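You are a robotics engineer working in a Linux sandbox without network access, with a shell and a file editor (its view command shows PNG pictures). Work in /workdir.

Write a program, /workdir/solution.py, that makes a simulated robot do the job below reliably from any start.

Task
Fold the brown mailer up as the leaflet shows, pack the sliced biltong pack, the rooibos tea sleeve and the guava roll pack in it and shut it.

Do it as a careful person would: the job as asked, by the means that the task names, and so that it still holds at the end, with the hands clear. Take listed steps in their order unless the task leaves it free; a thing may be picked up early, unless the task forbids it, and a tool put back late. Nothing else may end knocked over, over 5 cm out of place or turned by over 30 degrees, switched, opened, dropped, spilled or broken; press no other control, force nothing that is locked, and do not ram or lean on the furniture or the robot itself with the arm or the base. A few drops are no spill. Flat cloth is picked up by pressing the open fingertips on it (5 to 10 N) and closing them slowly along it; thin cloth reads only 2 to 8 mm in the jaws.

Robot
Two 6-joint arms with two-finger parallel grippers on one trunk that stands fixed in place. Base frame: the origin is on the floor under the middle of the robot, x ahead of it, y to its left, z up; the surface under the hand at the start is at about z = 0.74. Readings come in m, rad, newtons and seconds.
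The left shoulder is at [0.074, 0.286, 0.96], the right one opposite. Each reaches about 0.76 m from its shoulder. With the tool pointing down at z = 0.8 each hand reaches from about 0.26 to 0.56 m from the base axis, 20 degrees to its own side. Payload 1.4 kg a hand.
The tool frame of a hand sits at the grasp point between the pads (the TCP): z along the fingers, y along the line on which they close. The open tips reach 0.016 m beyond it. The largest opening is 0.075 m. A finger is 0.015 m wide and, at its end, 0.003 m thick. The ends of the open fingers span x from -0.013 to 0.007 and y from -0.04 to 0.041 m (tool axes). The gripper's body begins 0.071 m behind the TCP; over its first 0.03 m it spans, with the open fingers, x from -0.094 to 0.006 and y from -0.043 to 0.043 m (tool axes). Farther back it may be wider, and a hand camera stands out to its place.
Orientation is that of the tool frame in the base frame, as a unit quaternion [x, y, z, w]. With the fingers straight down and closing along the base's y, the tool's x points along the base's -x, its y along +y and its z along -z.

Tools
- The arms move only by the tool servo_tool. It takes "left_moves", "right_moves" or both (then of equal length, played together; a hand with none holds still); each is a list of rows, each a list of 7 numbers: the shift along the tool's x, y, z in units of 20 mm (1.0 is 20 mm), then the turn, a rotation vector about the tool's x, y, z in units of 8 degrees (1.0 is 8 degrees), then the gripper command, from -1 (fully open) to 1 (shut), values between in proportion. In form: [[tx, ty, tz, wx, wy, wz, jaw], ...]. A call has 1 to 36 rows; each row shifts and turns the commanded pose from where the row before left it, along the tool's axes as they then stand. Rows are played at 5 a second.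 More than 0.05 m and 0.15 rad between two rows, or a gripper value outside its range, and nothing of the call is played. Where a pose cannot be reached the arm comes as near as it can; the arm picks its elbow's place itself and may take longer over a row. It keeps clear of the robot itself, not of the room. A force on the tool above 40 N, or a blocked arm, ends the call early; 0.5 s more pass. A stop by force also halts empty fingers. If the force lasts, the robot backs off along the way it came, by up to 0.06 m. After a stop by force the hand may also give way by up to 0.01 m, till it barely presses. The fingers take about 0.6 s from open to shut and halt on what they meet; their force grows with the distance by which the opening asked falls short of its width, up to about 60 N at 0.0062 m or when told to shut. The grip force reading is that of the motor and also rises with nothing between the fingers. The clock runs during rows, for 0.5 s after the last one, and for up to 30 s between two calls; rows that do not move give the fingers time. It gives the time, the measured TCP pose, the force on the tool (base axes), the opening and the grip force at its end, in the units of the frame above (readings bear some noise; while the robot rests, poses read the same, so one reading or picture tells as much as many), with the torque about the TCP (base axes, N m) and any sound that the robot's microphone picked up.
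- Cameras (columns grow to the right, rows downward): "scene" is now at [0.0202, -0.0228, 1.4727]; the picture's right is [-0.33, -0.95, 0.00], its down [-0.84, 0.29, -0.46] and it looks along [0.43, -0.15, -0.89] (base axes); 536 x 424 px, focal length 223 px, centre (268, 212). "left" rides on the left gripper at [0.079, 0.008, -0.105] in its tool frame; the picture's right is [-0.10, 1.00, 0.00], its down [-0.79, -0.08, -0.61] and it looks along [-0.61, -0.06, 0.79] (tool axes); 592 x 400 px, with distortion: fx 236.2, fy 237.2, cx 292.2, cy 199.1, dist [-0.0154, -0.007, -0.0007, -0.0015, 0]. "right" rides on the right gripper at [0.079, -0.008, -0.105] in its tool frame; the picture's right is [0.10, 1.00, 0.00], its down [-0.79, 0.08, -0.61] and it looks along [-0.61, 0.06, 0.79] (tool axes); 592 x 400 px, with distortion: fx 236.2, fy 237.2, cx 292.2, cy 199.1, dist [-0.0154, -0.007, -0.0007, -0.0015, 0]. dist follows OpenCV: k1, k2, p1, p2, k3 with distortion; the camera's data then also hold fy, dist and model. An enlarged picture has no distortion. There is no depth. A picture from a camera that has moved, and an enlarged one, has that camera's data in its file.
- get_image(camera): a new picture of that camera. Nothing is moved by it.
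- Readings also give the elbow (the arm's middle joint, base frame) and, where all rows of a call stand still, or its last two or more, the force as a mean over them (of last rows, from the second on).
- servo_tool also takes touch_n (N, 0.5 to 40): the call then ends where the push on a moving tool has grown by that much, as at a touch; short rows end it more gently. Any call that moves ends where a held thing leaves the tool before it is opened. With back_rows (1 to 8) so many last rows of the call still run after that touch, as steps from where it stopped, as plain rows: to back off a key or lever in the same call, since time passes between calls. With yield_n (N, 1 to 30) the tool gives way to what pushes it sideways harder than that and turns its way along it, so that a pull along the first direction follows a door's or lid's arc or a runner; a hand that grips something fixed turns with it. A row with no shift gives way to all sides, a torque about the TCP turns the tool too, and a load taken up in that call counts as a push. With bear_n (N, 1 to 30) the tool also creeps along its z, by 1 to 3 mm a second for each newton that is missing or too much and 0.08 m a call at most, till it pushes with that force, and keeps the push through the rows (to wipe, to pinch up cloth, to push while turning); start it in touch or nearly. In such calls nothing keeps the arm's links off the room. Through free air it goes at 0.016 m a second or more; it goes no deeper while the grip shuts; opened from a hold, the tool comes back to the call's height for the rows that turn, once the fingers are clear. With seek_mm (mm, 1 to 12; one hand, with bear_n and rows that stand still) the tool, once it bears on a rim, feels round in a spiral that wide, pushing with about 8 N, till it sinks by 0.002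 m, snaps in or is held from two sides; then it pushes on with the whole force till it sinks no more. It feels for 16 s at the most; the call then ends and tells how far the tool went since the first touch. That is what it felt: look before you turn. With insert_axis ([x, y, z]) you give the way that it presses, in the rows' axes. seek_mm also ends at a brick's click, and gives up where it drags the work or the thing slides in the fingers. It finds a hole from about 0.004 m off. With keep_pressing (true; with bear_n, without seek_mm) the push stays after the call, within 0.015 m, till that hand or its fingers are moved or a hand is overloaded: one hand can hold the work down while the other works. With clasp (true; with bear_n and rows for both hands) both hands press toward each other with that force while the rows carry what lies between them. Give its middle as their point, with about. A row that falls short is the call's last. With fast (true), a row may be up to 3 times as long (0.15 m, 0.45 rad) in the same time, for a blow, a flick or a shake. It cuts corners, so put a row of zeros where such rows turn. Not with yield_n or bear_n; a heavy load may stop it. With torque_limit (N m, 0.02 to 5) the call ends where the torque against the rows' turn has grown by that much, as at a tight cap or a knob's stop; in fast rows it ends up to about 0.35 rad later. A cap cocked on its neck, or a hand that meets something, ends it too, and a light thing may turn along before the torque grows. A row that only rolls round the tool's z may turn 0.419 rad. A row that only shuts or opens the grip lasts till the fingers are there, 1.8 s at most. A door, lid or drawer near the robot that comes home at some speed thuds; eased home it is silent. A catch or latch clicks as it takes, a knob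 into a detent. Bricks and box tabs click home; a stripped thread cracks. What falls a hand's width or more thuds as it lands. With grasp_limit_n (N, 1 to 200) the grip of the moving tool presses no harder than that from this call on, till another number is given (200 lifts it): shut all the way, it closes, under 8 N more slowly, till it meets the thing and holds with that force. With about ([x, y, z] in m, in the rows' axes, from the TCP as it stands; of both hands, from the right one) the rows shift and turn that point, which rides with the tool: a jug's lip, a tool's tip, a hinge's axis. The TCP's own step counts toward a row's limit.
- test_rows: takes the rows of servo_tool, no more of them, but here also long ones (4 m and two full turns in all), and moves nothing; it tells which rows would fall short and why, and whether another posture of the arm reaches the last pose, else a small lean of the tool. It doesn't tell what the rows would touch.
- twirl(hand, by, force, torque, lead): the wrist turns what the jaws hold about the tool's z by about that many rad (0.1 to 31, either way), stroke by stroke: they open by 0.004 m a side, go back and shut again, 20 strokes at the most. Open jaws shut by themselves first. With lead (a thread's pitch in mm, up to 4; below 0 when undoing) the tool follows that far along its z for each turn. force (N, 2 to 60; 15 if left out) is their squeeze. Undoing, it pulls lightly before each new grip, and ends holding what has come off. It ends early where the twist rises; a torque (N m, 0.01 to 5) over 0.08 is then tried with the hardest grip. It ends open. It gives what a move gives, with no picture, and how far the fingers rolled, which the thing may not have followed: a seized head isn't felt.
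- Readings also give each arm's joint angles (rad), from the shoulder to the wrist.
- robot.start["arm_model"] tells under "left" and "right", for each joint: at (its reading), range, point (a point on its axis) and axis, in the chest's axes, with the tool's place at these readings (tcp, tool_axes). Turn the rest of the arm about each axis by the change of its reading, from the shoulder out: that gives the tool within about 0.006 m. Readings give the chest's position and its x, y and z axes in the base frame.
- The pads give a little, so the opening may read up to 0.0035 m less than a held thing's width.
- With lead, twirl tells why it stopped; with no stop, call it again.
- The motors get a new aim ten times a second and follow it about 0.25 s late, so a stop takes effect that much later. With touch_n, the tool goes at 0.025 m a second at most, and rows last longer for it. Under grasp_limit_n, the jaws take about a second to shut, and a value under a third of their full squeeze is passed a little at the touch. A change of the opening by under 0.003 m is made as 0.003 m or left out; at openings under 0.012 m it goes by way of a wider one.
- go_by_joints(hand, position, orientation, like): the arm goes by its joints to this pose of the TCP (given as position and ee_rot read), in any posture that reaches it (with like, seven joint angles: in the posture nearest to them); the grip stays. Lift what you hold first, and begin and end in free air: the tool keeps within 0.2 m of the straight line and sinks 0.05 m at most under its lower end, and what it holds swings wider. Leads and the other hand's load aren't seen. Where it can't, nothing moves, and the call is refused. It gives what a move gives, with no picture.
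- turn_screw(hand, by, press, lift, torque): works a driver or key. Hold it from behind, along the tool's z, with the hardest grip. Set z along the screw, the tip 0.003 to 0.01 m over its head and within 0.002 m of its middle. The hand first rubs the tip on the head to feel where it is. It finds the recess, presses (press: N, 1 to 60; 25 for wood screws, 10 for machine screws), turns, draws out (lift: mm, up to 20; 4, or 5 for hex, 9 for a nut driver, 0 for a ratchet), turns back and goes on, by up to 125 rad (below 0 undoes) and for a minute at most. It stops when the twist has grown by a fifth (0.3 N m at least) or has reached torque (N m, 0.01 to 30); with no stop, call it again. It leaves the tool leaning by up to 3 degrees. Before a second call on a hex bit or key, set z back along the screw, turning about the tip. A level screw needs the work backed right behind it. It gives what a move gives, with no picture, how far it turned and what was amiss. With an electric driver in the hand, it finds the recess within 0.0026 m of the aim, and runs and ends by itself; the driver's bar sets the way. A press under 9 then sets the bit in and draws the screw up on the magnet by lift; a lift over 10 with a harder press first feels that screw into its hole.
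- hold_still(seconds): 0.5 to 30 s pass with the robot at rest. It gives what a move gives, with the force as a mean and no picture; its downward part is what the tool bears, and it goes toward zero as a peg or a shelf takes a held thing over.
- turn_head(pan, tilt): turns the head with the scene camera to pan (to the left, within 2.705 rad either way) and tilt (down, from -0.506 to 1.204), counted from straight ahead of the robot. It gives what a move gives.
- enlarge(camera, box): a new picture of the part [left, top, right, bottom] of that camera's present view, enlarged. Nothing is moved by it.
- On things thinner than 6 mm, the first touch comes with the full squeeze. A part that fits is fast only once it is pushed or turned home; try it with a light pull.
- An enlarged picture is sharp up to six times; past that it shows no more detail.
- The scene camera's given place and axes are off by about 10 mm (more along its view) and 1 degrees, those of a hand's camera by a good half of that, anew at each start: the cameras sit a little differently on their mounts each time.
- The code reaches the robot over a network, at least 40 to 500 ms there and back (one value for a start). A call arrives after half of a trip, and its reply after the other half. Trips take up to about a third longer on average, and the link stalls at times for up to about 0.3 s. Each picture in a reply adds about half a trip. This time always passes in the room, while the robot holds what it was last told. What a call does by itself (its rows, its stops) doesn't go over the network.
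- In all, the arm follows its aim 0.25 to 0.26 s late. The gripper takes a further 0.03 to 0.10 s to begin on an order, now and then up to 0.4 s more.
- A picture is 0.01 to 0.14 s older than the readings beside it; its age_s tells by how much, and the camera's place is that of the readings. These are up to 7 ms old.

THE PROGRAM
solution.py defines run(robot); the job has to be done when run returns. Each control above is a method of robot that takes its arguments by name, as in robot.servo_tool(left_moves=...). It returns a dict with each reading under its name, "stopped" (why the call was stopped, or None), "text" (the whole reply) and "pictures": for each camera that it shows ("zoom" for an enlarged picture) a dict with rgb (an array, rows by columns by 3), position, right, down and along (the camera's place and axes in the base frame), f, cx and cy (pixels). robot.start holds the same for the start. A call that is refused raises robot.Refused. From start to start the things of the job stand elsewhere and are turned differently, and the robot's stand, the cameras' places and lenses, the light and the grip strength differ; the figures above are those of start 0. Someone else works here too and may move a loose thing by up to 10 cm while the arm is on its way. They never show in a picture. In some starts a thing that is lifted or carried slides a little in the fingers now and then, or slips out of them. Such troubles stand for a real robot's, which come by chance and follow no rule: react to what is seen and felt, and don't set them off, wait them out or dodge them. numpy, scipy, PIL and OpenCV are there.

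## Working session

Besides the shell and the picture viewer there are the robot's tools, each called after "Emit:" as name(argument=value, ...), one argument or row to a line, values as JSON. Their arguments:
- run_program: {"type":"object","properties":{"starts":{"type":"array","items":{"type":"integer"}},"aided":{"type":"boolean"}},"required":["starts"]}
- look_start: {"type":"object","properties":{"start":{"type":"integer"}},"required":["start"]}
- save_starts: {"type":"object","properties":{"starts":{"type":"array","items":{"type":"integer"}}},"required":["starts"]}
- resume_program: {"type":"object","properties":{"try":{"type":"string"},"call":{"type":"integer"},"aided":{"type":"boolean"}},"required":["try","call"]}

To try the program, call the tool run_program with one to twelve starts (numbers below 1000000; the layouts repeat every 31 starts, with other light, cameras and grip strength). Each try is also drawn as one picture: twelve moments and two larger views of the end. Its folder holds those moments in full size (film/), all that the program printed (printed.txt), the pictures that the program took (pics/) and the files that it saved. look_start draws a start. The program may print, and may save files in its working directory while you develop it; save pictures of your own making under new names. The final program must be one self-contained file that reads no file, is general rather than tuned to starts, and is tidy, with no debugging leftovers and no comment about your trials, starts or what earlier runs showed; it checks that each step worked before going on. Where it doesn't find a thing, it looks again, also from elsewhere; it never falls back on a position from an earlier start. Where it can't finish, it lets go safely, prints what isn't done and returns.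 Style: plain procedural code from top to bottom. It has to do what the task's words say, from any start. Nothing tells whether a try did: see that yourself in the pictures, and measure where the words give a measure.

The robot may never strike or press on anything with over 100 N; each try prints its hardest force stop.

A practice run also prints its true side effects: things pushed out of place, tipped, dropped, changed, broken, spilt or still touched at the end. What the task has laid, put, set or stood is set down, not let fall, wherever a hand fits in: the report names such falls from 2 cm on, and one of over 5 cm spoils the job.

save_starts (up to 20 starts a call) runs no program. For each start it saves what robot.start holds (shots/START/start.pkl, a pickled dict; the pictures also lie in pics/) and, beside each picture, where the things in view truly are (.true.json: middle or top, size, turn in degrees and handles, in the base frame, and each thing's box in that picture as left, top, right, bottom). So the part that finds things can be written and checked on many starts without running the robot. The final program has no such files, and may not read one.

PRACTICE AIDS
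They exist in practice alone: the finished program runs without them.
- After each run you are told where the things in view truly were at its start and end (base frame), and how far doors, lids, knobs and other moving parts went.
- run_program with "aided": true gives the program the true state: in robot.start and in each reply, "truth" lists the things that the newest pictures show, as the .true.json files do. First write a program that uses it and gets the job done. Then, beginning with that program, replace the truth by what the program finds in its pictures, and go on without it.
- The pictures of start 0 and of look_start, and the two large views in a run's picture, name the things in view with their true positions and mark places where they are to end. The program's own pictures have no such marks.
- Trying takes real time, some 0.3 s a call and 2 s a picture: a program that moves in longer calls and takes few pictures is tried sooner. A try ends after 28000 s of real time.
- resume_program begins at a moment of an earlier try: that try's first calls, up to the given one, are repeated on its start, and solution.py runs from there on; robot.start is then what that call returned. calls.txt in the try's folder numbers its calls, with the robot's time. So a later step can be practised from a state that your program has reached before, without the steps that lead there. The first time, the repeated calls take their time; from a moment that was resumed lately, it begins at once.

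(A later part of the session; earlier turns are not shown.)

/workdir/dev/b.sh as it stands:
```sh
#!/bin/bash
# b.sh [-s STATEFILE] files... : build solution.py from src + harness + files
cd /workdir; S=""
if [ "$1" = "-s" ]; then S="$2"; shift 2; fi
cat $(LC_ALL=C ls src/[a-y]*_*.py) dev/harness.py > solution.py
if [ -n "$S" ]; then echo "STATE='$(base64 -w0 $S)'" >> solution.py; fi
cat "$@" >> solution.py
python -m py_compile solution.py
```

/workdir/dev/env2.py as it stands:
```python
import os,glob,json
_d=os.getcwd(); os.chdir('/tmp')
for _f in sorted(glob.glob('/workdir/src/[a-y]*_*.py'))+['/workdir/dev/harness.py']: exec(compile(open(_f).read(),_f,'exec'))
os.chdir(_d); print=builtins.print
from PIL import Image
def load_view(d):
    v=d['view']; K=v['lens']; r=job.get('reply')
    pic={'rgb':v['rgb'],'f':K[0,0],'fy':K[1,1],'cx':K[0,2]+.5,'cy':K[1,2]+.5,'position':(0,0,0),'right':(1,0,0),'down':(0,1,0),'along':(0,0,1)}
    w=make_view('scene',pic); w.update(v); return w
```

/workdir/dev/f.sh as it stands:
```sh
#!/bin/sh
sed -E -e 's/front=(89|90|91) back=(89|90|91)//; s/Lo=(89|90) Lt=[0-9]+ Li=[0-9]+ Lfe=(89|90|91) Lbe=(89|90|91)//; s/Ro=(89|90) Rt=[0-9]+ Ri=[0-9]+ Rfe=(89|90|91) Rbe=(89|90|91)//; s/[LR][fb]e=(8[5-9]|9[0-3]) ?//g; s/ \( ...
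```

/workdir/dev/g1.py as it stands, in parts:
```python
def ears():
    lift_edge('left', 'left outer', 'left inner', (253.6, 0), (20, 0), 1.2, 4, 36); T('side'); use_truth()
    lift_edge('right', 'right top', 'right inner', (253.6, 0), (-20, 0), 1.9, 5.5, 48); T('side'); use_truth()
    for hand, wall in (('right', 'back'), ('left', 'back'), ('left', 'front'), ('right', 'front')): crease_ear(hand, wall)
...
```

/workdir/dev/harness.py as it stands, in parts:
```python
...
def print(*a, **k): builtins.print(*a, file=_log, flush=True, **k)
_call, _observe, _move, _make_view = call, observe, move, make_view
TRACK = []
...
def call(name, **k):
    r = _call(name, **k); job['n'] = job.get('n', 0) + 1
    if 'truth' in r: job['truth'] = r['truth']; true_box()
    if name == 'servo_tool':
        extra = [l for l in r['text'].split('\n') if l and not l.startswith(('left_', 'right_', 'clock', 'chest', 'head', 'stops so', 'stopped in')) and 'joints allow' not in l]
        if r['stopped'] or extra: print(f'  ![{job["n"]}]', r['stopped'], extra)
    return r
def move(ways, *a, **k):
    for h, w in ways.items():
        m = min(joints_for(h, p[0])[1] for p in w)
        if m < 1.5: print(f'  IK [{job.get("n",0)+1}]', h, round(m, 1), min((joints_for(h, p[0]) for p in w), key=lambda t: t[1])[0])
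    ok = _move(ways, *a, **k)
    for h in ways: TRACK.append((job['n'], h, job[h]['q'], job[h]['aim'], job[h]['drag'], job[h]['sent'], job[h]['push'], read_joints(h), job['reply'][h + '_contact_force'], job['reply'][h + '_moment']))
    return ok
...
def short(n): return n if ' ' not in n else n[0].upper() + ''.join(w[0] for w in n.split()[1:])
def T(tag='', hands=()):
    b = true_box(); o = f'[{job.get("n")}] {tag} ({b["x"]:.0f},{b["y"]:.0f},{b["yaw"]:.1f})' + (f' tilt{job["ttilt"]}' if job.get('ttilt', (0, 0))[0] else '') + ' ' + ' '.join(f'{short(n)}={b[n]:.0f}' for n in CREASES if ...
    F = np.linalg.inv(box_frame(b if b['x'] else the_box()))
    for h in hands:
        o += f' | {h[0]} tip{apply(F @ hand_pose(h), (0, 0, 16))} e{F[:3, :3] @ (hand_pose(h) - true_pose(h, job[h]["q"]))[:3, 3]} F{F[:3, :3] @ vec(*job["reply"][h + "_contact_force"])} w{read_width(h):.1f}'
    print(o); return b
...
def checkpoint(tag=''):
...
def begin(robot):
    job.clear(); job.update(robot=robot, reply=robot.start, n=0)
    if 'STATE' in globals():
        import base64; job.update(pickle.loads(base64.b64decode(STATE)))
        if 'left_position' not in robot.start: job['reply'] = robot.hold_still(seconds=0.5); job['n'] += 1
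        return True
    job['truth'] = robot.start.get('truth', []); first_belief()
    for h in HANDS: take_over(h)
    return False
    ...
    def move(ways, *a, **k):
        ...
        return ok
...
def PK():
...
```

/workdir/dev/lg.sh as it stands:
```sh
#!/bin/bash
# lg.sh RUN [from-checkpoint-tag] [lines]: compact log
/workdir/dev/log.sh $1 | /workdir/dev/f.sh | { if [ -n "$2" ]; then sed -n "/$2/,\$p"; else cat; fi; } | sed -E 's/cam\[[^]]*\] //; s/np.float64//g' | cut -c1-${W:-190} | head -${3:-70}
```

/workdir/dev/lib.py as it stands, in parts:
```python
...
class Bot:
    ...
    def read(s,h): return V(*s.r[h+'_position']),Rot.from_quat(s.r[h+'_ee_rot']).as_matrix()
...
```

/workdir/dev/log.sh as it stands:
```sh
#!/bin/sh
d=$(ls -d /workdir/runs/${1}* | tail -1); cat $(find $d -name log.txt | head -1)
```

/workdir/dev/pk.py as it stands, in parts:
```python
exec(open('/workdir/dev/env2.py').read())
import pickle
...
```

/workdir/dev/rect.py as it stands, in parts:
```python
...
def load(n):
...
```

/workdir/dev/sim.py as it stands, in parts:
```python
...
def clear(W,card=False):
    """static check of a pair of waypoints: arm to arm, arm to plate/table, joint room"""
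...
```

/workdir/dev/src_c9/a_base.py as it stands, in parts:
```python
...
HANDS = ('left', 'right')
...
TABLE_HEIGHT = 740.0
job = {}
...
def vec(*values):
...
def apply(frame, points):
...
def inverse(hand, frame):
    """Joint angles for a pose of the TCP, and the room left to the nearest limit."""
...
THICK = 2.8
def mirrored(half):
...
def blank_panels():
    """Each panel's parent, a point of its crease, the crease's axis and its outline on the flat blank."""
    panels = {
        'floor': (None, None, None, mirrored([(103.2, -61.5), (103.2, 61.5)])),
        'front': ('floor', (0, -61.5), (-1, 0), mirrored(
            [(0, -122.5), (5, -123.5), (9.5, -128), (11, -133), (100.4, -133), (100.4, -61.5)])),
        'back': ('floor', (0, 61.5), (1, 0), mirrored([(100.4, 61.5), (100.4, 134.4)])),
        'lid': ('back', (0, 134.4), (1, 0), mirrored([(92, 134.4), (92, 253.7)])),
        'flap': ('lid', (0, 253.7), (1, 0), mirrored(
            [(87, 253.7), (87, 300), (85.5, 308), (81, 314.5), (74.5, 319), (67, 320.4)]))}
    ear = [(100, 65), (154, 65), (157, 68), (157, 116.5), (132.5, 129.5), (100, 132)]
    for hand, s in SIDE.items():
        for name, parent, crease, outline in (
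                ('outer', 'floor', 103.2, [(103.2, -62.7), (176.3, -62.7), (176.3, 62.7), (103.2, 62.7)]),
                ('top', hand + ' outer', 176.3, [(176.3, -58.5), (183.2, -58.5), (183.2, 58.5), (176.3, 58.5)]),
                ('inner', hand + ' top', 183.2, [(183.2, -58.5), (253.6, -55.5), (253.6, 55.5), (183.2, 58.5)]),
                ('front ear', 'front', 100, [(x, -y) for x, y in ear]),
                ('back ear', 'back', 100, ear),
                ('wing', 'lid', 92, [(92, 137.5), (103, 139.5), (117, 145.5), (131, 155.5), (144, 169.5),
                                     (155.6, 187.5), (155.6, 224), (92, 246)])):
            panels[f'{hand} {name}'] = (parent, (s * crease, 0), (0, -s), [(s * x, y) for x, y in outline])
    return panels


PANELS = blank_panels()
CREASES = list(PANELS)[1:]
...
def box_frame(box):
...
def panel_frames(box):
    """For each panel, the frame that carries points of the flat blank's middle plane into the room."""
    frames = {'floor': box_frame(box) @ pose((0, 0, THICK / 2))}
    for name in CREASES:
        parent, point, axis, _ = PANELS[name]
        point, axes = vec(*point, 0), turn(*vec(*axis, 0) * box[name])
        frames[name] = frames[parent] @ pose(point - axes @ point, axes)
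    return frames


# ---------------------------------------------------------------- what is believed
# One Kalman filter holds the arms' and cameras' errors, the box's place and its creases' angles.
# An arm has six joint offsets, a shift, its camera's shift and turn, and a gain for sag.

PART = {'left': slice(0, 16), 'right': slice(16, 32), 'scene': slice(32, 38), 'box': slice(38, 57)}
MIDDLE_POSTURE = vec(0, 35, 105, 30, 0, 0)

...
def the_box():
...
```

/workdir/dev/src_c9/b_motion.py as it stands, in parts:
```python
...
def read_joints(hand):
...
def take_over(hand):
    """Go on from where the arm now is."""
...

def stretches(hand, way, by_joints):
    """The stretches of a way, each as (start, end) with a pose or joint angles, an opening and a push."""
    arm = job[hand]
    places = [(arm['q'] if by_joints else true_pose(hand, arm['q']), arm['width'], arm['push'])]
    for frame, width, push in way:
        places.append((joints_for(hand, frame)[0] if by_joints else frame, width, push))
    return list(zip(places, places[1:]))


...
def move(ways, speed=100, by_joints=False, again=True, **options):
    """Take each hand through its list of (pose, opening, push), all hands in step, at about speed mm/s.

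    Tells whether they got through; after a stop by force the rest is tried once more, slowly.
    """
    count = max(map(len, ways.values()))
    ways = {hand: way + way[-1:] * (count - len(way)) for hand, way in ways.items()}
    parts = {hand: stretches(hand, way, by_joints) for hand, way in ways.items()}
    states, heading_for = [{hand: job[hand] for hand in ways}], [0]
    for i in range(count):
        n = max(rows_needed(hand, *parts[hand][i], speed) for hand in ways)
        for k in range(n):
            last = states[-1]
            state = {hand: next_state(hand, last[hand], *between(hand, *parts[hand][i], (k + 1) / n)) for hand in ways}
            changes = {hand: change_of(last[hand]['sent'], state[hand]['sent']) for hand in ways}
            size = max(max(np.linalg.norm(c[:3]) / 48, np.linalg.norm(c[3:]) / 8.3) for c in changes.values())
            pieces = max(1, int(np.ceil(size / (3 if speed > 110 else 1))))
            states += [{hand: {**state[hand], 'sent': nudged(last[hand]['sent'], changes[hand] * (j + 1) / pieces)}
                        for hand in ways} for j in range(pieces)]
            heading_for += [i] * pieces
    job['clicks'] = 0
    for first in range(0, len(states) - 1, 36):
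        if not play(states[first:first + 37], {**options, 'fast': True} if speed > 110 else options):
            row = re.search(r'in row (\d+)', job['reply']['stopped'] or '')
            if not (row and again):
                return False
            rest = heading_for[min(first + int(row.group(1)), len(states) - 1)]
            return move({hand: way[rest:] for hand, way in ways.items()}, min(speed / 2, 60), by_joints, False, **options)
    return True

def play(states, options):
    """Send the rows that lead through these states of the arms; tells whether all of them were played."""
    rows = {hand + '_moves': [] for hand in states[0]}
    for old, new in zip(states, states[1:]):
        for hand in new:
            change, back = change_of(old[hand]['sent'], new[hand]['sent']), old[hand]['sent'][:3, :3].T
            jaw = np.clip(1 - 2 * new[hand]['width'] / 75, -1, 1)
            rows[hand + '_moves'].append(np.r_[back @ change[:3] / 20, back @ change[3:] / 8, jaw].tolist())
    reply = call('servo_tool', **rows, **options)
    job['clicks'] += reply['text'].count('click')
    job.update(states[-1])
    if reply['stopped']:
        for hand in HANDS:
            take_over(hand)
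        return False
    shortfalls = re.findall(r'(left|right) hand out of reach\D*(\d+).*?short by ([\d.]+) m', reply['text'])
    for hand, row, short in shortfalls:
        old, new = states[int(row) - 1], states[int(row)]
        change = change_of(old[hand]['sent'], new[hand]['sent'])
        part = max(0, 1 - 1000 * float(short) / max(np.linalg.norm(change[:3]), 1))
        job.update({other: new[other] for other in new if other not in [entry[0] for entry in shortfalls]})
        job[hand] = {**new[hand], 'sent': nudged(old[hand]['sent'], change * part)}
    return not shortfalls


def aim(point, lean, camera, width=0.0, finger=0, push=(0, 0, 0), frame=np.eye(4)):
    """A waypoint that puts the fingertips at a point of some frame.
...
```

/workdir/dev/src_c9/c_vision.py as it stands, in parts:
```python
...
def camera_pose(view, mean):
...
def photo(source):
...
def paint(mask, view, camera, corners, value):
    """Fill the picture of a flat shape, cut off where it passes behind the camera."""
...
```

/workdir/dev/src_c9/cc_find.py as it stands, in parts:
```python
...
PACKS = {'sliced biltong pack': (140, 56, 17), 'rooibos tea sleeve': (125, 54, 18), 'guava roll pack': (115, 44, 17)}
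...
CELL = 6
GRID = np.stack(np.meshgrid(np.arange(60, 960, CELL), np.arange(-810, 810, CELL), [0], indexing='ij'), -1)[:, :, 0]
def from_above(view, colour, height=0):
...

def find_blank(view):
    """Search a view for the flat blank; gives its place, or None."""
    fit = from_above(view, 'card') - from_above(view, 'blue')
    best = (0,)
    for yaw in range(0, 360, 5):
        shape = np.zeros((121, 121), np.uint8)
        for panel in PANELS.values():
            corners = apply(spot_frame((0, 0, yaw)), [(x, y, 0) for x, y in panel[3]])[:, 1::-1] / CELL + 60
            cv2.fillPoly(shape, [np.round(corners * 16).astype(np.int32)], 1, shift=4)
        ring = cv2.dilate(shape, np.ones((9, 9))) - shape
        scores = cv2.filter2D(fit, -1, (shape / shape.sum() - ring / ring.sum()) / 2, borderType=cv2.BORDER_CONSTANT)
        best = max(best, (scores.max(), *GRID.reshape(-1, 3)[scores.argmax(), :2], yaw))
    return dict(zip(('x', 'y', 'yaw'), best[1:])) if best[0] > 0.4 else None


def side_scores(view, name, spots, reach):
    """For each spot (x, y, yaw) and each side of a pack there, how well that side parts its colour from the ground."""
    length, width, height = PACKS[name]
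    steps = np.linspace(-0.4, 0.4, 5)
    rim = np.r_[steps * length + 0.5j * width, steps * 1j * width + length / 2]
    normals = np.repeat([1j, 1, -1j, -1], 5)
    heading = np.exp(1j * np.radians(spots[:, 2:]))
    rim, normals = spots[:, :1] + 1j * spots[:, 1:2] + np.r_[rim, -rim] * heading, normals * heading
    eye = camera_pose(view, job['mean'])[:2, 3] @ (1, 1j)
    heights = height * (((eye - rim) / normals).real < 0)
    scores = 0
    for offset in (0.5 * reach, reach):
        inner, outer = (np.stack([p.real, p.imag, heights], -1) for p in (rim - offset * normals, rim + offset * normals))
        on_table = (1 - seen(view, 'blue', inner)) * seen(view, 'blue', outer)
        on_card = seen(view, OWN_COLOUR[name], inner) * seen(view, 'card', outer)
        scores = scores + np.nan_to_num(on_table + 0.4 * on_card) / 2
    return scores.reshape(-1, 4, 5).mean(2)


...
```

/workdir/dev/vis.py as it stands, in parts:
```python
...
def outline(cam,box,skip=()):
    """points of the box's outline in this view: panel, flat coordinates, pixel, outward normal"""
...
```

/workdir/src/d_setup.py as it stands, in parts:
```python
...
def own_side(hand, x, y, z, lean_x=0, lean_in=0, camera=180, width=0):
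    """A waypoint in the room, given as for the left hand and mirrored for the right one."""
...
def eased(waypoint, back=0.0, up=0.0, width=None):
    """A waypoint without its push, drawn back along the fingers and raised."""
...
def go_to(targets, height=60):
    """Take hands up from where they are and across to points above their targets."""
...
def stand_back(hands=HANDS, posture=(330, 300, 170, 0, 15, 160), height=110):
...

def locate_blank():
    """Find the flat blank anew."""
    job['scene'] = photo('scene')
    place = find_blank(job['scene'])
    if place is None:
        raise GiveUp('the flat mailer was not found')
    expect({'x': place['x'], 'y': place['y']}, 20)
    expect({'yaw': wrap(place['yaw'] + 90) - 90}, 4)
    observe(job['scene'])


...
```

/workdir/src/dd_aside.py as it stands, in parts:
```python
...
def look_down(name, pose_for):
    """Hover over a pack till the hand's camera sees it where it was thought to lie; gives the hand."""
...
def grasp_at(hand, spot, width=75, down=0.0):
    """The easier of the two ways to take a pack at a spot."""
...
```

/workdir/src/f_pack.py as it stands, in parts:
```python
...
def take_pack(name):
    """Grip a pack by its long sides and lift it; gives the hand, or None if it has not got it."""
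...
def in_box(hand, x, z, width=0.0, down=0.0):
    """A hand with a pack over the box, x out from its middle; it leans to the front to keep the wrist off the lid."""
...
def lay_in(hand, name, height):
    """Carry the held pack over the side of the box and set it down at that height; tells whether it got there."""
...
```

```bash
cd /workdir; cp -r src dev/src_c10; python - <<'E'
s=open('src/cc_find.py').read()
i=s.index('def find_blank'); j=s.index('def side_scores')
s=s[:i]+'''def find_box(view, box, yaws):
    """Search a view for a box of this shape, turned in any of these ways; gives its place, or None."""
    fit = from_above(view, 'card') - from_above(view, 'blue')
    eye = camera_pose(view, job['mean'])[:3, 3]
    best = (0,)
    for yaw in yaws:
        shape = np.zeros((141, 141), np.uint8)
        for corners in outlines({**box, 'yaw': yaw}):
            shadow = eye + (corners - eye) * eye[2] / (eye[2] - corners[:, 2:]) - (box['x'], box['y'], 0)
            cv2.fillPoly(shape, [np.round((shadow[:, 1::-1] / CELL + 70) * 16).astype(np.int32)], 1, shift=4)
        ring = cv2.dilate(shape, np.ones((9, 9))) - shape
        scores = cv2.filter2D(fit, -1, (shape / shape.sum() - ring / ring.sum()) / 2, borderType=cv2.BORDER_CONSTANT)
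        best = max(best, (scores.max(), *GRID.reshape(-1, 3)[scores.argmax(), :2], yaw))
    print('   find_box', best)
    return dict(zip(('x', 'y', 'yaw'), best[1:])) if best[0] > 0.3 else None


def coverage(view, box):
    """The areas of card and of bare table (mm2) that a view shows within a box's outline."""
    camera = camera_pose(view, job['mean'])
    mask, table = np.zeros((2, *view['light'].shape), np.uint8)
    for corners in outlines(box):
        paint(mask, view, camera, corners, 1)
    paint(table, view, camera, np.array([vec(x, y, 0) for x, y in mirrored([(2000, 0)])[:0] + [(150, -650), (740, -650), (740, 650), (150, 650)]]), 1)
    pixel = (np.linalg.norm(camera[:3, 3] - box_frame(box)[:3, 3]) / view['lens'][0, 0]) ** 2
    return vec(*[(view[colour] * mask * table).sum() * pixel for colour in ('card', 'blue')])


'''.replace("mirrored([(2000, 0)])[:0] + ","")+s[j:]
open('src/cc_find.py','w').write(s)
s=open('src/a_base.py').read()
s=s.replace('''    return frames


# ---------------------------------------------------------------- what''','''    return frames


def outlines(box):
    """The corners of each panel in the room."""
    return [apply(frame, [(x, y, 0) for x, y in PANELS[name][3]]) for name, frame in panel_frames(box).items()]


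# ---------------------------------------------------------------- what''')
open('src/a_base.py','w').write(s)
E
cat > dev/m1.py <<'E'
import glob,pickle
exec(open('/workdir/dev/env2.py').read())
import sys
ALT={'ear':(0,30,60),'wing':(0,45),'front':(10,35,65)}
for d in sys.argv[1:]:
  for f in sorted(glob.glob(f'/workdir/runs/{d}/obs*.pkl')):
    o=pickle.load(open(f,'rb')); t=o['tbox']; job['mean'],job['spread']=o['mean'].copy(),o['spread'].copy()
    if max(abs(t[c]) for c in CREASES)<5: continue
    v=load_view(o); b=the_box(); c0=coverage(v,b); s0=c0@(1,-1); out=''
    for c in CREASES:
        alts=(-45,0,40) if 'front ear' in c else (0,30,60) if 'ear' in c else (0,45) if 'wing' in c else (10,35,65) if c=='front' else ()
        if b[c]>70 and alts and not (b['left outer']>70 and 'wing' not in c): out+=f' {short(c)}'+str([int((coverage(v,{**b,c:a})@(1,-1)-s0)/100) for a in alts])
    for h in HANDS:
        if b[h+' outer']>70: out+=f' {h[0]}side'+str([int((coverage(v,{**b,h+" outer":a,h+" top":e,h+" inner":g})@(1,-1)-s0)/100) for a,e,g in ((50,45,45),(10,20,10))])
    print(f[-7:-4],v['source'][0],f'{c0[0]/100:.0f} {c0[1]/c0.sum():.3f}',out.replace(', ',','))
E
python dev/m1.py 069_start0 069_start14
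```

```text
059 l 678 0.002 
064 l 624 0.001  Lbe[-47,-38,-8]
071 r 720 0.000  Lbe[-3,-2,-1]
076 r 676 0.001  Lbe[-1,-4,-3] Rbe[-44,-32,-4]
083 r 1255 0.000  Lbe[-18,-9,-3] Rbe[-10,-4,0]
090 l 1246 0.000  Lbe[-16,-8,0] Rbe[-22,-9,-3]
105 s 715 0.013  Lbe[-13,-12,-3] Rbe[-17,-21,-13]
112 r 465 0.000  front[-190,-171,-56] Lbe[0,0,0] Rbe[0,0,0]
124 l 860 0.000  front[-133,-126,-65] Lfe[-6,0,0] Lbe[-53,-51,-27] Rbe[0,0,0]
131 s 624 0.001  front[-159,-97,-7] Lfe[-9,0,0] Lbe[0,0,0] Rbe[0,0,0]
137 r 926 0.000  front[-145,-132,-66] Lfe[0,0,0] Lbe[0,0,0] Rfe[-3,0,0] Rbe[-44,-40,-17]
141 r 1352 0.003  front[-17,-15,-11] Lfe[0,0,0] Lbe[1,2,2] Rfe[-18,0,0] Rbe[-40,-23,0]
149 l 615 0.002  front[-115,-93,-40] Lfe[-89,0,0] Lbe[-28,-28,0] Rfe[-14,-1,0] Rbe[-5,-1,0]
160 r 638 0.002  front[-264,-174,-11] Lfe[0,0,0] Lbe[0,0,0] Rfe[-13,0,0] Rbe[-38,-17,0]
178 l 422 0.000  front[0,0,0] Lfe[0,0,0] Lbe[-25,-23,-11] Rfe[0,0,0] Rbe[0,0,0] rside[0,0]
194 r 503 0.000  lside[0,0] rside[-38,-262]
201 s 531 0.004  lside[-64,-125] rside[-65,-112]
213 s 508 0.041  lside[-62,-120] rside[-64,-112]
225 s 498 0.012  lside[-64,-126] rside[-65,-113]
231 s 484 0.012  lside[-64,-125] rside[-65,-113]
263 l 402 0.003  Lw[1,0] Rw[-8,-5] lside[-1,-1] rside[-14,-14]
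060 l 676 0.001 
065 l 633 0.000  Lbe[-47,-34,-4]
072 r 632 0.003  Lbe[-2,-1,0]
077 r 547 0.001  Lbe[-2,-4,-3] Rbe[-47,-36,-6]
084 r 1232 0.001  Lbe[-9,-6,-2] Rbe[-17,-10,0]
091 l 1240 0.000  Lbe[-11,-5,0] Rbe[-24,-11,-3]
106 s 726 0.016  Lbe[-12,-11,-3] Rbe[-19,-22,-14]
113 r 374 0.002  front[-164,-142,-28] Lbe[0,-1,0] Rbe[0,0,0]
125 l 856 0.001  front[-112,-99,-37] Lfe[-1,0,0] Lbe[-51,-50,-25] Rbe[0,0,0]
132 s 618 0.004  front[-154,-92,-6] Lfe[-9,0,0] Lbe[0,0,0] Rbe[0,0,0]
138 r 851 0.001  front[-109,-102,-44] Lfe[0,0,0] Lbe[0,0,0] Rfe[-4,0,0] Rbe[-45,-43,-18]
142 r 1403 0.002  front[-6,-5,-3] Lfe[0,0,0] Lbe[-12,0,2] Rfe[-9,1,0] Rbe[-41,-25,0]
150 l 645 0.000  front[-89,-66,-19] Lfe[-72,0,0] Lbe[-56,-56,0] Rfe[-12,-1,0] Rbe[-6,-1,0]
162 r 739 0.002  front[-247,-156,-4] Lfe[0,0,0] Lbe[0,0,0] Rfe[-11,0,0] Rbe[-40,-18,0]
180 l 463 0.000  front[0,0,0] Lfe[0,0,-1] Lbe[-24,-21,-9] Rfe[0,0,0] Rbe[0,0,0] rside[0,0]
206 r 603 0.004  lside[0,0] rside[-55,-280]
```

```bash
cd /workdir; for s in 0 20 8 14; do dev/log.sh 069_start$s | grep "obs\[" | awk '{split($4,a,"/"); printf "%s%s:%s%.2f ", substr($1,5,3), $2, ($3=="BAD"?"BAD":""), a[1]/(a[2]+0.01)}' | sed -E 's/\]//g' | tr ' ' '\n' | tail -n +15 | tr '\n' ' '; echo; echo; done
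```

```text
47s:0.63 51s:0.62 52s:0.90 59s:0.89 59l:0.81 64s:0.87 64l:0.74 71s:0.86 71r:0.63 76s:0.86 76r:0.67 83s:0.80 83r:0.61 90s:0.90 90l:0.64 105s:0.67 112s:0.75 112r:0.80 124s:0.84 124l:0.94 131s:0.71 137s:0.70 137r:0.66 141s:0.77 141r:0.61 149s:0.77 149l:0.64 160s:0.80 160r:0.62 178s:0.84 178l:0.78 194s:0.73 194l:0.54 194r:0.50 201s:0.74 213s:0.59 225s:0.61 231s:0.64 263s:0.82 263l:BAD0.14 

55s:0.62 59s:0.62 60s:0.86 67s:0.88 67l:0.70 72s:0.87 72l:0.70 79s:0.83 79r:0.65 84s:0.84 84r:0.71 91s:0.81 91r:0.61 98s:0.93 98l:0.54 114s:0.66 121s:0.74 121r:0.79 133s:0.85 133l:0.93 141s:0.84 147s:0.74 147r:0.73 151s:0.75 151r:0.57 159s:0.79 159l:0.69 170s:0.80 170r:0.62 185s:0.79 185l:0.69 201s:0.70 201l:0.60 201r:0.51 208s:0.72 220s:0.72 232s:0.72 238s:0.72 269s:0.75 269l:BAD0.32 

47s:0.78 51s:0.76 55s:0.77 56s:0.96 63s:0.94 63l:0.74 68s:0.94 68l:0.81 75s:0.91 75r:0.76 80s:0.92 80r:0.91 87s:0.86 87r:0.84 94s:0.93 94l:0.60 109s:0.82 116s:0.81 116r:0.83 129s:0.78 129l:0.91 136s:0.74 142s:0.77 142r:0.82 146s:0.70 146r:0.57 154s:0.76 154l:0.63 166s:0.81 166r:0.64 179s:0.68 179l:0.84 201s:0.77 201l:0.61 201r:0.63 208s:0.77 

48s:0.45 52s:0.44 53s:0.84 60s:0.90 60l:0.57 65s:0.92 65l:0.62 72s:0.82 72r:0.63 77s:0.78 77r:0.66 84s:0.73 84r:0.57 91s:0.83 91l:0.59 106s:0.60 113s:0.65 113r:0.75 125s:0.79 125l:0.94 132s:0.66 138s:0.64 138r:0.74 142s:0.73 142r:0.59 150s:0.69 150l:0.41 162s:0.74 162r:0.62 180s:0.65 180l:0.65 206s:0.62 206l:BAD0.32 206r:0.48 
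```

```bash
cd /workdir; cat > dev/k6.py <<'E'
def run(robot):
    begin(robot)
    try:
        name = list(PACKS)[0]; hand = take_pack(name); lay_in(hand, name, THICK); photo(hand); del job['spots'][name]; move({hand: [in_box(hand, 290, 120, 75)]}, 150)
        name = list(PACKS)[1]
        hand = look_down(name, grasp_at); checkpoint('over')
        ready = grasp_at(hand, job['spots'][name])
        for up in (30, 12, 0):
            move({hand: [eased(ready, up=up)]}, 60); photo(hand); T('down', [hand]); PK()
        for w in (66, 60, 54, 48, 0):
            move({hand: [eased(ready, width=w)] * 4}, 60, grasp_limit_n=15); photo(hand); T('close', [hand]); PK()
    except GiveUp as e: print('GIVE UP', e)
E
sed -i 's/^def locate_blank/def find_blank(view): return find_box(view, the_box(), range(0, 360, 5))\ndef locate_blank/' src/d_setup.py; dev/b.sh -s runs/069_start8/state201.pkl dev/k6.py
```

```text
(no output)
```

Emit:
resume_program(
  try="069_start8",
  call=201,
  aided=true,
)

```text
start 8: the program ran to its end; ended at 476 s after 32 calls; force stops 1, the hardest at 44 N; side effects: pc rooibos is still touched; picture: runs/072_start8/film.png
truly, at the start (base frame, m): brown mailer middle [0.335, -0.072, 0.741], turned -85.0 degrees; sliced biltong pack middle [0.66, 0.237, 0.748], turned -78.0 degrees; brown mailer inside top [0.339, -0.072, 0.743], turned -85.0 degrees; rooibos tea sleeve middle [0.5, -0.406, 0.749], turned -114.0 degrees; guava roll pack middle [0.523, -0.275, 0.748], turned 170.0 degrees; brown mailer left front ear middle [0.228, 0.047, 0.741], turned to -0.0 degrees (shut 90.0, open 0.0); brown mailer left outer wall middle [0.323, 0.067, 0.741], turned to 0.0 degrees (shut 90.0, open 0.0); brown mailer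 left wall top middle [0.32, 0.107, 0.741], turned to 0.0 degrees (shut 90.0, open 0.0); brown mailer front wall middle [0.238, -0.081, 0.741], turned to 0.0 degrees (shut 90.0, open 0.0); brown mailer left inner wall middle [0.316, 0.146, 0.741], turned to 0.0 degrees (shut 90.0, open 0.0); brown mailer left back ear middle [0.421, 0.063, 0.741], turned to 0.0 degrees (shut 90.0, open 0.0); brown mailer back wall middle [0.433, -0.064, 0.741], turned to -0.0 degrees (shut 90.0, open 0.0); brown mailer right wall top middle [0.35, -0.252, 0.741], turned to 0.0 degrees (shut 90.0, open 0.0); brown mailer right outer wall middle [0.347, -0.212, 0.741], turned to -0.0 degrees (shut 90.0, open 0.0); brown mailer right inner wall middle [0.354, -0.291, 0.741], turned to 0.0 degrees (shut 90.0, open 0.0); brown mailer right front ear middle [0.249, -0.208, 0.741], turned to -0.0 degrees (shut 90.0, open 0.0)
truly, at the end (base frame, m): brown mailer middle [0.418, -0.004, 0.741], turned -88.0 degrees; sliced biltong pack middle [0.423, -0.008, 0.751], turned 91.0 degrees; brown mailer inside top [0.422, -0.003, 0.743], turned -88.0 degrees; rooibos tea sleeve middle [0.473, -0.448, 0.767], turned -85.0 degrees; guava roll pack middle [0.359, -0.369, 0.748], turned 171.0 degrees; brown mailer left lid wing middle [0.478, 0.118, 0.875], turned to -1.3 degrees (shut 90.0, open 0.0); brown mailer left wall top middle [0.415, 0.097, 0.814], turned to 91.9 degrees (shut 90.0, open 0.0); brown mailer left outer wall middle [0.415, 0.1, 0.778], turned to 89.6 degrees (shut 90.0, open 0.0); brown mailer left front ear middle [0.38, 0.095, 0.777], turned to 89.5 degrees (shut 90.0, open 0.0); brown mailer left inner wall middle [0.415, 0.093, 0.778], turned to 87.5 degrees (shut 90.0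, open 0.0); brown mailer lid middle [0.481, -0.002, 0.874], turned to -0.6 degrees (shut 90.0, open 0.0); brown mailer front wall middle [0.356, -0.006, 0.778], turned to 89.1 degrees (shut 90.0, open 0.0); brown mailer back wall middle [0.48, -0.002, 0.778], turned to 89.6 degrees (shut 90.0, open 0.0); brown mailer tuck flap middle [0.482, -0.002, 0.967], turned to 0.0 degrees (shut 90.0, open 0.0); brown mailer right outer wall middle [0.421, -0.107, 0.778], turned to 89.6 degrees (shut 90.0, open 0.0); leaflet middle [0.806, -0.392, 0.873], turned -85.0 degrees
truly, parts that move: brown mailer left front ear turns from 90 (shut) to 0 (open) degrees: -0 at the start, -76.9 to 166.1 on the way, 89.5 at the end; brown mailer left outer wall turns from 90 (shut) to 0 (open) degrees: 0 at the start, 0 to 90.3 on the way, 89.6 at the end; brown mailer left wall top turns from 90 (shut) to 0 (open) degrees: 0 at the start, 0 to 97.7 on the way, 91.9 at the end; brown mailer front wall turns from 90 (shut) to 0 (open) degrees: 0 at the start, 0 to 160.9 on the way, 89.1 at the end; brown mailer left inner wall turns from 90 (shut) to 0 (open) degrees: 0 at the start, -0.1 to 111.4 on the way, 87.5 at the end; brown mailer left back ear turns from 90 (shut) to 0 (open) degrees: 0 at the start, 0 to 172 on the way, 89.6 at the end; brown mailer back wall turns from 90 (shut) to 0 (open) degrees: -0 at the start, -0 to 91 on the way, 89.6 at the end; brown mailer right wall top turns from 90 (shut) to 0 (open) degrees: 0 at the start, 0 to 91.1 on the way, 89.8 at the end
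```

```bash
cd /workdir; W=230 dev/lg.sh 072 " out " | sed -E 's/sli\[[^]]*\] [-0-9/]+//; s/gua.*//'; ls runs/072*/pics | grep png | tr '\n' ' '; cat dev/mont.py
```

```text
[211] out (418,-4,-88.3) | l tip[-15. -20. 97.8] e[-0.9 -3.2 -5.5] F[-0.2 0. -1.2] w63.9
  roo[441.4 43.2 9. ] 2/0 
 look_down rooibos 0.73 [ 460.2 -437. 95.2] [-32. -34.9 28.6]
 look_down rooibos 0.95 [ 462.8 -440.2 95. ] [ 2.6 -3.2 -0.2]
== checkpoint 217 over t=458
[219] down (418,-4,-88.3) | r tip[425.3 17.2 21.8] e[ -2. -13.4 -10.1] F[-2.6 -2.1 1.9] w74.9
  roo[441.4 43.2 9. ] 2/0 
[221] down (418,-4,-88.3) | r tip[426.8 24.8 7.5] e[-0.5 -6. -6.5] F[-0.3 -0.3 1.8] w75.1
  roo[443. 60.8 27. ] 8/89 
[223] down (418,-4,-88.3) | r tip[426.2 21.4 2.6] e[-0.9 -9.1 0.6] F[-0. -0.3 8.9] w74.9
  roo[443. 61.8 27. ] 8/90 
[225] close (418,-4,-88.3) | r tip[426.8 24.5 1.7] e[-0.4 -6.3 -0.2] F[-0.5 0.6 7.2] w65.5
  roo[443. 60.8 27. ] 8/90 
[227] close (418,-4,-88.3) | r tip[427. 26.7 1.6] e[-0.2 -4.2 -0.3] F[0.3 0.2 6.5] w59.2
  roo[443. 59.8 27. ] 7/90 
[229] close (418,-4,-88.3) | r tip[427.4 28.8 1.2] e[ 0.2 -2.4 -0.8] F[0.3 0.9 8. ] w54.7
  roo[444. 58.8 27. ] 7/90 
[231] close (418,-4,-88.3) | r tip[427.5 29.2 1.4] e[ 0.3 -2. -0.6] F[-0.6 1.4 6.6] w49.5
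  roo[443.9 56.8 27. ] 7/90 
[233] close (418,-4,-88.3) | r tip[428.6 29. 1.1] e[ 1.4 -2.2 -0.9] F[-0.2 1.3 5.7] w17.5
  roo[445.4 41.7 27. ] 3/90 
239_right.png 241_left.png 247_zoom.png 251_left.png 254_right.png 256_right.png 258_right.png 261_right.png 263_right.png 265_right.png 267_right.png 269_right.png 271_right.png 273_right.png import sys,glob
from PIL import Image, ImageDraw
# mont.py run cols scale idx...
run=sorted(glob.glob(f'/workdir/runs/{sys.argv[1]}*'))[-1]; cols=int(sys.argv[2]); sc=float(sys.argv[3])
fs=sorted(glob.glob(run+'/pics/*.png'))
if len(sys.argv)>4:
    sel=[]
    for a in sys.argv[4:]:
        if '-' in a:
            lo,hi=a.split('-'); sel+=[f for f in fs if int(lo)<=int(f.split('/')[-1].split('_')[0])<=int(hi)]
        else: sel+=[f for f in fs if int(f.split('/')[-1].split('_')[0])==int(a)]
    fs=sel
ims=[Image.open(f).convert('RGB') for f in fs]
w=int(max(i.width for i in ims)*sc); h=int(max(i.height for i in ims)*sc)
M=Image.new('RGB',(w*cols,h*((len(ims)+cols-1)//cols)))
for k,(f,i) in enumerate(zip(fs,ims)):
    i=i.resize((int(i.width*sc),int(i.height*sc)),Image.LANCZOS); ImageDraw.Draw(i).text((3,3),f.split('/')[-1][:-4],fill=(255,255,0))
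    M.paste(i,(k%cols*w,k//cols*h))
M.save('/workdir/pics/m.png'); print(M.size,len(ims))
```

```bash
cd /workdir; cat > dev/k7.py <<'E'
def J(hand):
    a = job[hand]; np.set_printoptions(precision=2)
    print('    q', a['q'].round(), 'err', read_joints(hand) - a['q'], 'drag', a['drag'], 'vs sent', read_joints(hand) - inverse(hand, a['sent'])[0]); np.set_printoptions(precision=1)
def run(robot):
    begin(robot)
    name = list(PACKS)[1]; hand = 'right'
    ready = grasp_at(hand, job['spots'][name]); T('', [hand]); J(hand)
    for up in (30, 60, 30, 90, 45):
        move({hand: [eased(ready, up=up)]}, 60); T(f'{up}', [hand]); J(hand)
    stand_back(['right']); T('back', [hand]); J(hand)
    move({hand: [own_side(hand, 400, 200, 100)]}); T('', [hand]); J(hand)
    move({hand: [own_side(hand, 400, 200, 50)]}); T('', [hand]); J(hand)
E
dev/b.sh -s runs/072_start8/state217.pkl dev/k7.py
```

```text
(no output)
```

Emit:
resume_program(
  try="072_start8",
  call=217,
)

```text
start 8: the program ran to its end; ended at 472 s after 8 calls; force stops 0; side effects: none; picture: runs/073_start8/film.png
truly, at the start (base frame, m): brown mailer middle [0.335, -0.072, 0.741], turned -85.0 degrees; sliced biltong pack middle [0.66, 0.237, 0.748], turned -78.0 degrees; brown mailer inside top [0.339, -0.072, 0.743], turned -85.0 degrees; rooibos tea sleeve middle [0.5, -0.406, 0.749], turned -114.0 degrees; guava roll pack middle [0.523, -0.275, 0.748], turned 170.0 degrees; brown mailer left front ear middle [0.228, 0.047, 0.741], turned to -0.0 degrees (shut 90.0, open 0.0); brown mailer left outer wall middle [0.323, 0.067, 0.741], turned to 0.0 degrees (shut 90.0, open 0.0); brown mailer left wall top middle [0.32, 0.107, 0.741], turned to 0.0 degrees (shut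 90.0, open 0.0); brown mailer front wall middle [0.238, -0.081, 0.741], turned to 0.0 degrees (shut 90.0, open 0.0); brown mailer left inner wall middle [0.316, 0.146, 0.741], turned to 0.0 degrees (shut 90.0, open 0.0); brown mailer left back ear middle [0.421, 0.063, 0.741], turned to 0.0 degrees (shut 90.0, open 0.0); brown mailer back wall middle [0.433, -0.064, 0.741], turned to -0.0 degrees (shut 90.0, open 0.0); brown mailer right wall top middle [0.35, -0.252, 0.741], turned to 0.0 degrees (shut 90.0, open 0.0); brown mailer right outer wall middle [0.347, -0.212, 0.741], turned to -0.0 degrees (shut 90.0, open 0.0); brown mailer right inner wall middle [0.354, -0.291, 0.741], turned to 0.0 degrees (shut 90.0, open 0.0); brown mailer right front ear middle [0.249, -0.208, 0.741], turned to -0.0 degrees (shut 90.0, open 0.0)
truly, at the end (base frame, m): brown mailer middle [0.418, -0.004, 0.741], turned -88.0 degrees; sliced biltong pack middle [0.423, -0.008, 0.751], turned 91.0 degrees; brown mailer inside top [0.422, -0.003, 0.743], turned -88.0 degrees; rooibos tea sleeve middle [0.474, -0.445, 0.749], turned -86.0 degrees; guava roll pack middle [0.359, -0.369, 0.748], turned 171.0 degrees; brown mailer right outer wall middle [0.421, -0.107, 0.778], turned to 89.6 degrees (shut 90.0, open 0.0); brown mailer right front ear middle [0.387, -0.105, 0.777], turned to 89.5 degrees (shut 90.0, open 0.0); brown mailer right wall top middle [0.421, -0.104, 0.815], turned to 89.8 degrees (shut 90.0, open 0.0); brown mailer right inner wall middle [0.421, -0.1, 0.779], turned to 89.6 degrees (shut 90.0, open 0.0); brown mailer right back ear middle [0.455, -0.103, 0.777], turned to 89.5 degrees (shut 90.0, open 0.0); brown mailer right lid wing middle [0.485, -0.121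, 0.875], turned to 0.0 degrees (shut 90.0, open 0.0); brown mailer left lid wing middle [0.478, 0.118, 0.875], turned to -1.3 degrees (shut 90.0, open 0.0); brown mailer front wall middle [0.356, -0.006, 0.778], turned to 89.1 degrees (shut 90.0, open 0.0); brown mailer left wall top middle [0.415, 0.097, 0.814], turned to 91.9 degrees (shut 90.0, open 0.0); brown mailer left outer wall middle [0.415, 0.1, 0.778], turned to 89.6 degrees (shut 90.0, open 0.0); brown mailer back wall middle [0.48, -0.002, 0.778], turned to 89.6 degrees (shut 90.0, open 0.0)
truly, parts that move: brown mailer left front ear turns from 90 (shut) to 0 (open) degrees: -0 at the start, -0 to -0 on the way, -0 at the end; brown mailer left outer wall turns from 90 (shut) to 0 (open) degrees: 0 at the start, 0 to 89.6 on the way, 89.6 at the end; brown mailer left wall top turns from 90 (shut) to 0 (open) degrees: 0 at the start, 0 to 92.3 on the way, 91.9 at the end; brown mailer front wall turns from 90 (shut) to 0 (open) degrees: 0 at the start, 0 to 89.4 on the way, 89.1 at the end; brown mailer left inner wall turns from 90 (shut) to 0 (open) degrees: 0 at the start, 0 to 87.5 on the way, 87.5 at the end; brown mailer left back ear turns from 90 (shut) to 0 (open) degrees: 0 at the start, 0 to 89.6 on the way, 89.6 at the end; brown mailer back wall turns from 90 (shut) to 0 (open) degrees: -0 at the start, -0 to 89.6 on the way, 89.6 at the end; brown mailer right wall top turns from 90 (shut) to 0 (open) degrees: 0 at the start, 0 to 90.2 on the way, 89.8 at the end
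```

```bash
cd /workdir; dev/log.sh 073 | sed -E 's/\(418.*\| r//' | cut -c1-230
```

```text
[217]   tip[414.3  13.5  46.1] e[ -0.2 -11.6 -13.8] F[-0.4  1.9 -0.8] w75.1
    q [-19.  39.  89.  45.  -9. -68.] err [-0.25  1.81  0.47  0.67 -0.63  0.89] drag [-1. -1.  1. -1. -1. -1.] vs sent [-0.1   2.46  0.02  1.02 -0.28  1.19]
[218] 30  tip[426.7  16.9  22.2] e[ -0.7 -11.4  -9.8] F[-1.1 -2.   0.6] w75.1
    q [-21.  43.  89.  40.  -9. -67.] err [-0.17  1.33  0.21  1.19 -0.72  0.65] drag [-1.    1.   -1.   -1.   -0.06  1.  ] vs sent [-0.02  0.68  0.66  1.54 -0.7   0.35]
[219] 60  tip[426.4  17.4  48.7] e[ -1.1 -10.8 -13.3] F[-0.2 -1.  -1.3] w75.1
    q [-21.  40.  86.  46.  -9. -67.] err [-0.12  1.71  0.45  0.68 -0.67  0.75] drag [-1.   -1.   -1.    1.   -0.06  1.  ] vs sent [ 0.03  2.36  0.9   0.33 -0.65  0.45]
[220] 30  tip[427.2  15.4  21.6] e[ -0.2 -12.8 -10.4] F[-0.5 -0.6  2.2] w74.9
    q [-21.  43.  89.  40.  -9. -67.] err [-0.31  1.39  0.28  1.29 -0.72  0.85] drag [-1.    1.    1.   -1.   -0.06  1.  ] vs sent [-0.16  0.74 -0.17  1.64 -0.69  0.55]
[221] 90  tip[427.5  17.9  77.3] e[  0.1 -10.2 -14.7] F[ 1.2  0.4 -1.5] w75.1
    q [-21.  37.  83.  52.  -9. -67.] err [-0.18  2.32 -0.25  1.31 -0.81  0.77] drag [-1.   -1.   -1.    1.   -0.06  1.  ] vs sent [-0.03  2.97  0.2   0.96 -0.79  0.47]
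[222] 45  tip[428.2  16.7  34.8] e[  0.7 -11.6 -12.2] F[-0.9  0.4  1. ] w75.1
    q [-21.  41.  88.  43.  -9. -67.] err [-0.34  1.71  0.16  0.97 -0.76  0.98] drag [-1.    1.    1.   -1.   -0.06  1.  ] vs sent [-0.19  1.06 -0.29  1.32 -0.74  0.68]
[223] back  tip[ 296.2 -104.3  166.3] e[ 3.5 -5.2 -3.7] F[1.5 3.7 0.2] w0.0
    q [ -7.  10. 105.  63.  15.  25.] err [-0.56  2.12 -1.05  2.16 -0.57  0.02] drag [ 1. -1.  1.  1.  1.  1.] vs sent [-0.71  2.77 -1.5   1.81 -0.92 -0.28]
[224]   tip[197.9 -35.2  92.1] e[ 2.7 -9.5 -7.9] F[ 0.3 -0.3  0.3] w0.0
    q [ 14.  32.  92.  53.   0. -16.] err [-0.46  1.5   0.26  1.37  0.84  0.45] drag [ 1.  1. -1.  1. -1. -1.] vs sent [-0.61  0.85  0.71  1.02  1.19  0.75]
[225]   tip[196.9 -37.2  41.4] e[  1.7 -11.6  -8.6] F[ 0.5 -0.7  1.1] w0.0
    q [ 14.  36.  97.  43.   0. -16.] err [-0.26  1.32  0.75  0.82  0.89  0.36] drag [ 1.  1.  1. -1. -1. -1.] vs sent [-0.41  0.67  0.3   1.17  1.24  0.66]
```

```bash
cd /workdir; python - <<'E'
s=open('src/b_motion.py').read()
s=s.replace('''def stretches(''','''def send_again(hand):
    """Give an arm its pose outright: rows count from the robot's own aim, which a stop leaves unknown."""
    frame = job[hand]['sent']
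    try:
        reply = call('go_by_joints', hand=hand, position=((frame[:3, 3] + (0, 0, TABLE_HEIGHT)) / 1000).tolist(),
                     orientation=Rotation.from_matrix(frame[:3, :3]).as_quat().tolist(),
                     like=job['reply'][hand + '_joint angles'])
    except job['robot'].Refused as refusal:
        D('refused', refusal)
        take_over(hand)
        return
    if reply['stopped']:
        D('stopped', reply['stopped'])
        take_over(hand)
    else:
        job['astray'].discard(hand)


def stretches(''')
s=s.replace('''    count = max(map(len, ways.values()))
''','''    for hand in sorted(job['astray']):
        send_again(hand)
    count = max(map(len, ways.values()))
''')
s=s.replace('''        for hand in HANDS:
            take_over(hand)
        return False''','''        job['astray'] = set(HANDS)
        for hand in rows:
            take_over(hand.split('_')[0])
        return False''')
s=s.replace('''        for hand in rows:
            take_over(hand.split('_')[0])''','''        for hand in states[0]:
            take_over(hand)''')
s=s.replace("    job['clicks'] = 0\n","")
open('src/b_motion.py','w').write(s)
s=open('dev/harness.py').read()
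s=s.replace("job.clear(); job.update(robot=robot, reply=robot.start, n=0)","job.clear(); job.update(robot=robot, reply=robot.start, n=0, astray=set(), clicks=0)")
s=s.replace("_call, _observe,","D = print\n_call, _observe,")
open('dev/harness.py','w').write(s)
E
cat > dev/k8.py <<'E'
def run(robot):
    begin(robot); job['astray'] = set(HANDS)
    go_to({'right': own_side('right', 400, 230, 50), 'left': own_side('left', 400, 230, 50)}); T('synced', HANDS)
    move({'right': [own_side('right', 400, 230, 20)], 'left': [aim((400, 230, 0), (0, 0), 180, push=(0, 0, -12))]}); T('left presses', HANDS)
    move({'right': [own_side('right', 400, 230, -90)]}, 40, again=False); T('stopped', HANDS); print(job['reply']['text'][:600])
    move({'right': [own_side('right', 400, 230, 30)]}); T('up', HANDS); print(job['reply']['clock'])
    move({'right': [own_side('right', 400, 230, 80)], 'left': [own_side('left', 400, 230, 50)]}); T('up', HANDS)
E
dev/b.sh -s runs/072_start8/state217.pkl dev/k8.py
```

```text
(no output)
```

Emit:
resume_program(
  try="072_start8",
  call=217,
)

```text
start 8: the program ran to its end; ended at 474 s after 9 calls; force stops 1, the hardest at 42 N; side effects: none; picture: runs/074_start8/film.png
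truly, at the start (base frame, m): brown mailer middle [0.335, -0.072, 0.741], turned -85.0 degrees; sliced biltong pack middle [0.66, 0.237, 0.748], turned -78.0 degrees; brown mailer inside top [0.339, -0.072, 0.743], turned -85.0 degrees; rooibos tea sleeve middle [0.5, -0.406, 0.749], turned -114.0 degrees; guava roll pack middle [0.523, -0.275, 0.748], turned 170.0 degrees; brown mailer left front ear middle [0.228, 0.047, 0.741], turned to -0.0 degrees (shut 90.0, open 0.0); brown mailer left outer wall middle [0.323, 0.067, 0.741], turned to 0.0 degrees (shut 90.0, open 0.0); brown mailer left wall top middle [0.32, 0.107, 0.741], turned to 0.0 degrees (shut 90.0, open 0.0); brown mailer front wall middle [0.238, -0.081, 0.741], turned to 0.0 degrees (shut 90.0, open 0.0); brown mailer left inner wall middle [0.316, 0.146, 0.741], turned to 0.0 degrees (shut 90.0, open 0.0); brown mailer left back ear middle [0.421, 0.063, 0.741], turned to 0.0 degrees (shut 90.0, open 0.0); brown mailer back wall middle [0.433, -0.064, 0.741], turned to -0.0 degrees (shut 90.0, open 0.0); brown mailer right wall top middle [0.35, -0.252, 0.741], turned to 0.0 degrees (shut 90.0, open 0.0); brown mailer right outer wall middle [0.347, -0.212, 0.741], turned to -0.0 degrees (shut 90.0, open 0.0); brown mailer right inner wall middle [0.354, -0.291, 0.741], turned to 0.0 degrees (shut 90.0, open 0.0); brown mailer right front ear middle [0.249, -0.208, 0.741], turned to -0.0 degrees (shut 90.0, open 0.0)
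truly, at the end (base frame, m): brown mailer middle [0.418, -0.004, 0.741], turned -88.0 degrees; sliced biltong pack middle [0.423, -0.008, 0.751], turned 91.0 degrees; brown mailer inside top [0.422, -0.003, 0.743], turned -88.0 degrees; rooibos tea sleeve middle [0.474, -0.444, 0.749], turned -86.0 degrees; guava roll pack middle [0.359, -0.369, 0.748], turned 171.0 degrees; brown mailer left outer wall middle [0.415, 0.1, 0.778], turned to 89.6 degrees (shut 90.0, open 0.0); brown mailer left wall top middle [0.415, 0.097, 0.814], turned to 91.9 degrees (shut 90.0, open 0.0); brown mailer right wall top middle [0.421, -0.104, 0.815], turned to 89.8 degrees (shut 90.0, open 0.0); brown mailer left back ear middle [0.449, 0.098, 0.777], turned to 89.6 degrees (shut 90.0, open 0.0); brown mailer left inner wall middle [0.415, 0.093, 0.778], turned to 87.5 degrees (shut 90.0, open 0.0); brown mailer right outer wall middle [0.421, -0.107, 0.778], turned to 89.6 degrees (shut 90.0, open 0.0); brown mailer right lid wing middle [0.485, -0.121, 0.875], turned to 0.0 degrees (shut 90.0, open 0.0); brown mailer left lid wing middle [0.478, 0.118, 0.875], turned to -1.3 degrees (shut 90.0, open 0.0); brown mailer right front ear middle [0.387, -0.105, 0.777], turned to 89.5 degrees (shut 90.0, open 0.0); brown mailer right inner wall middle [0.421, -0.1, 0.779], turned to 89.6 degrees (shut 90.0, open 0.0); brown mailer back wall middle [0.48, -0.002, 0.778], turned to 89.6 degrees (shut 90.0, open 0.0)
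truly, parts that move: brown mailer left front ear turns from 90 (shut) to 0 (open) degrees: -0 at the start, -0 to -0 on the way, -0 at the end; brown mailer left outer wall turns from 90 (shut) to 0 (open) degrees: 0 at the start, 0 to 89.6 on the way, 89.6 at the end; brown mailer left wall top turns from 90 (shut) to 0 (open) degrees: 0 at the start, 0 to 91.9 on the way, 91.9 at the end; brown mailer front wall turns from 90 (shut) to 0 (open) degrees: 0 at the start, 0 to 89.1 on the way, 89.1 at the end; brown mailer left inner wall turns from 90 (shut) to 0 (open) degrees: 0 at the start, 0 to 87.5 on the way, 87.5 at the end; brown mailer left back ear turns from 90 (shut) to 0 (open) degrees: 0 at the start, 0 to 89.6 on the way, 89.6 at the end; brown mailer back wall turns from 90 (shut) to 0 (open) degrees: -0 at the start, -0 to 89.6 on the way, 89.6 at the end; brown mailer right wall top turns from 90 (shut) to 0 (open) degrees: 0 at the start, 0 to 89.8 on the way, 89.8 at the end
```

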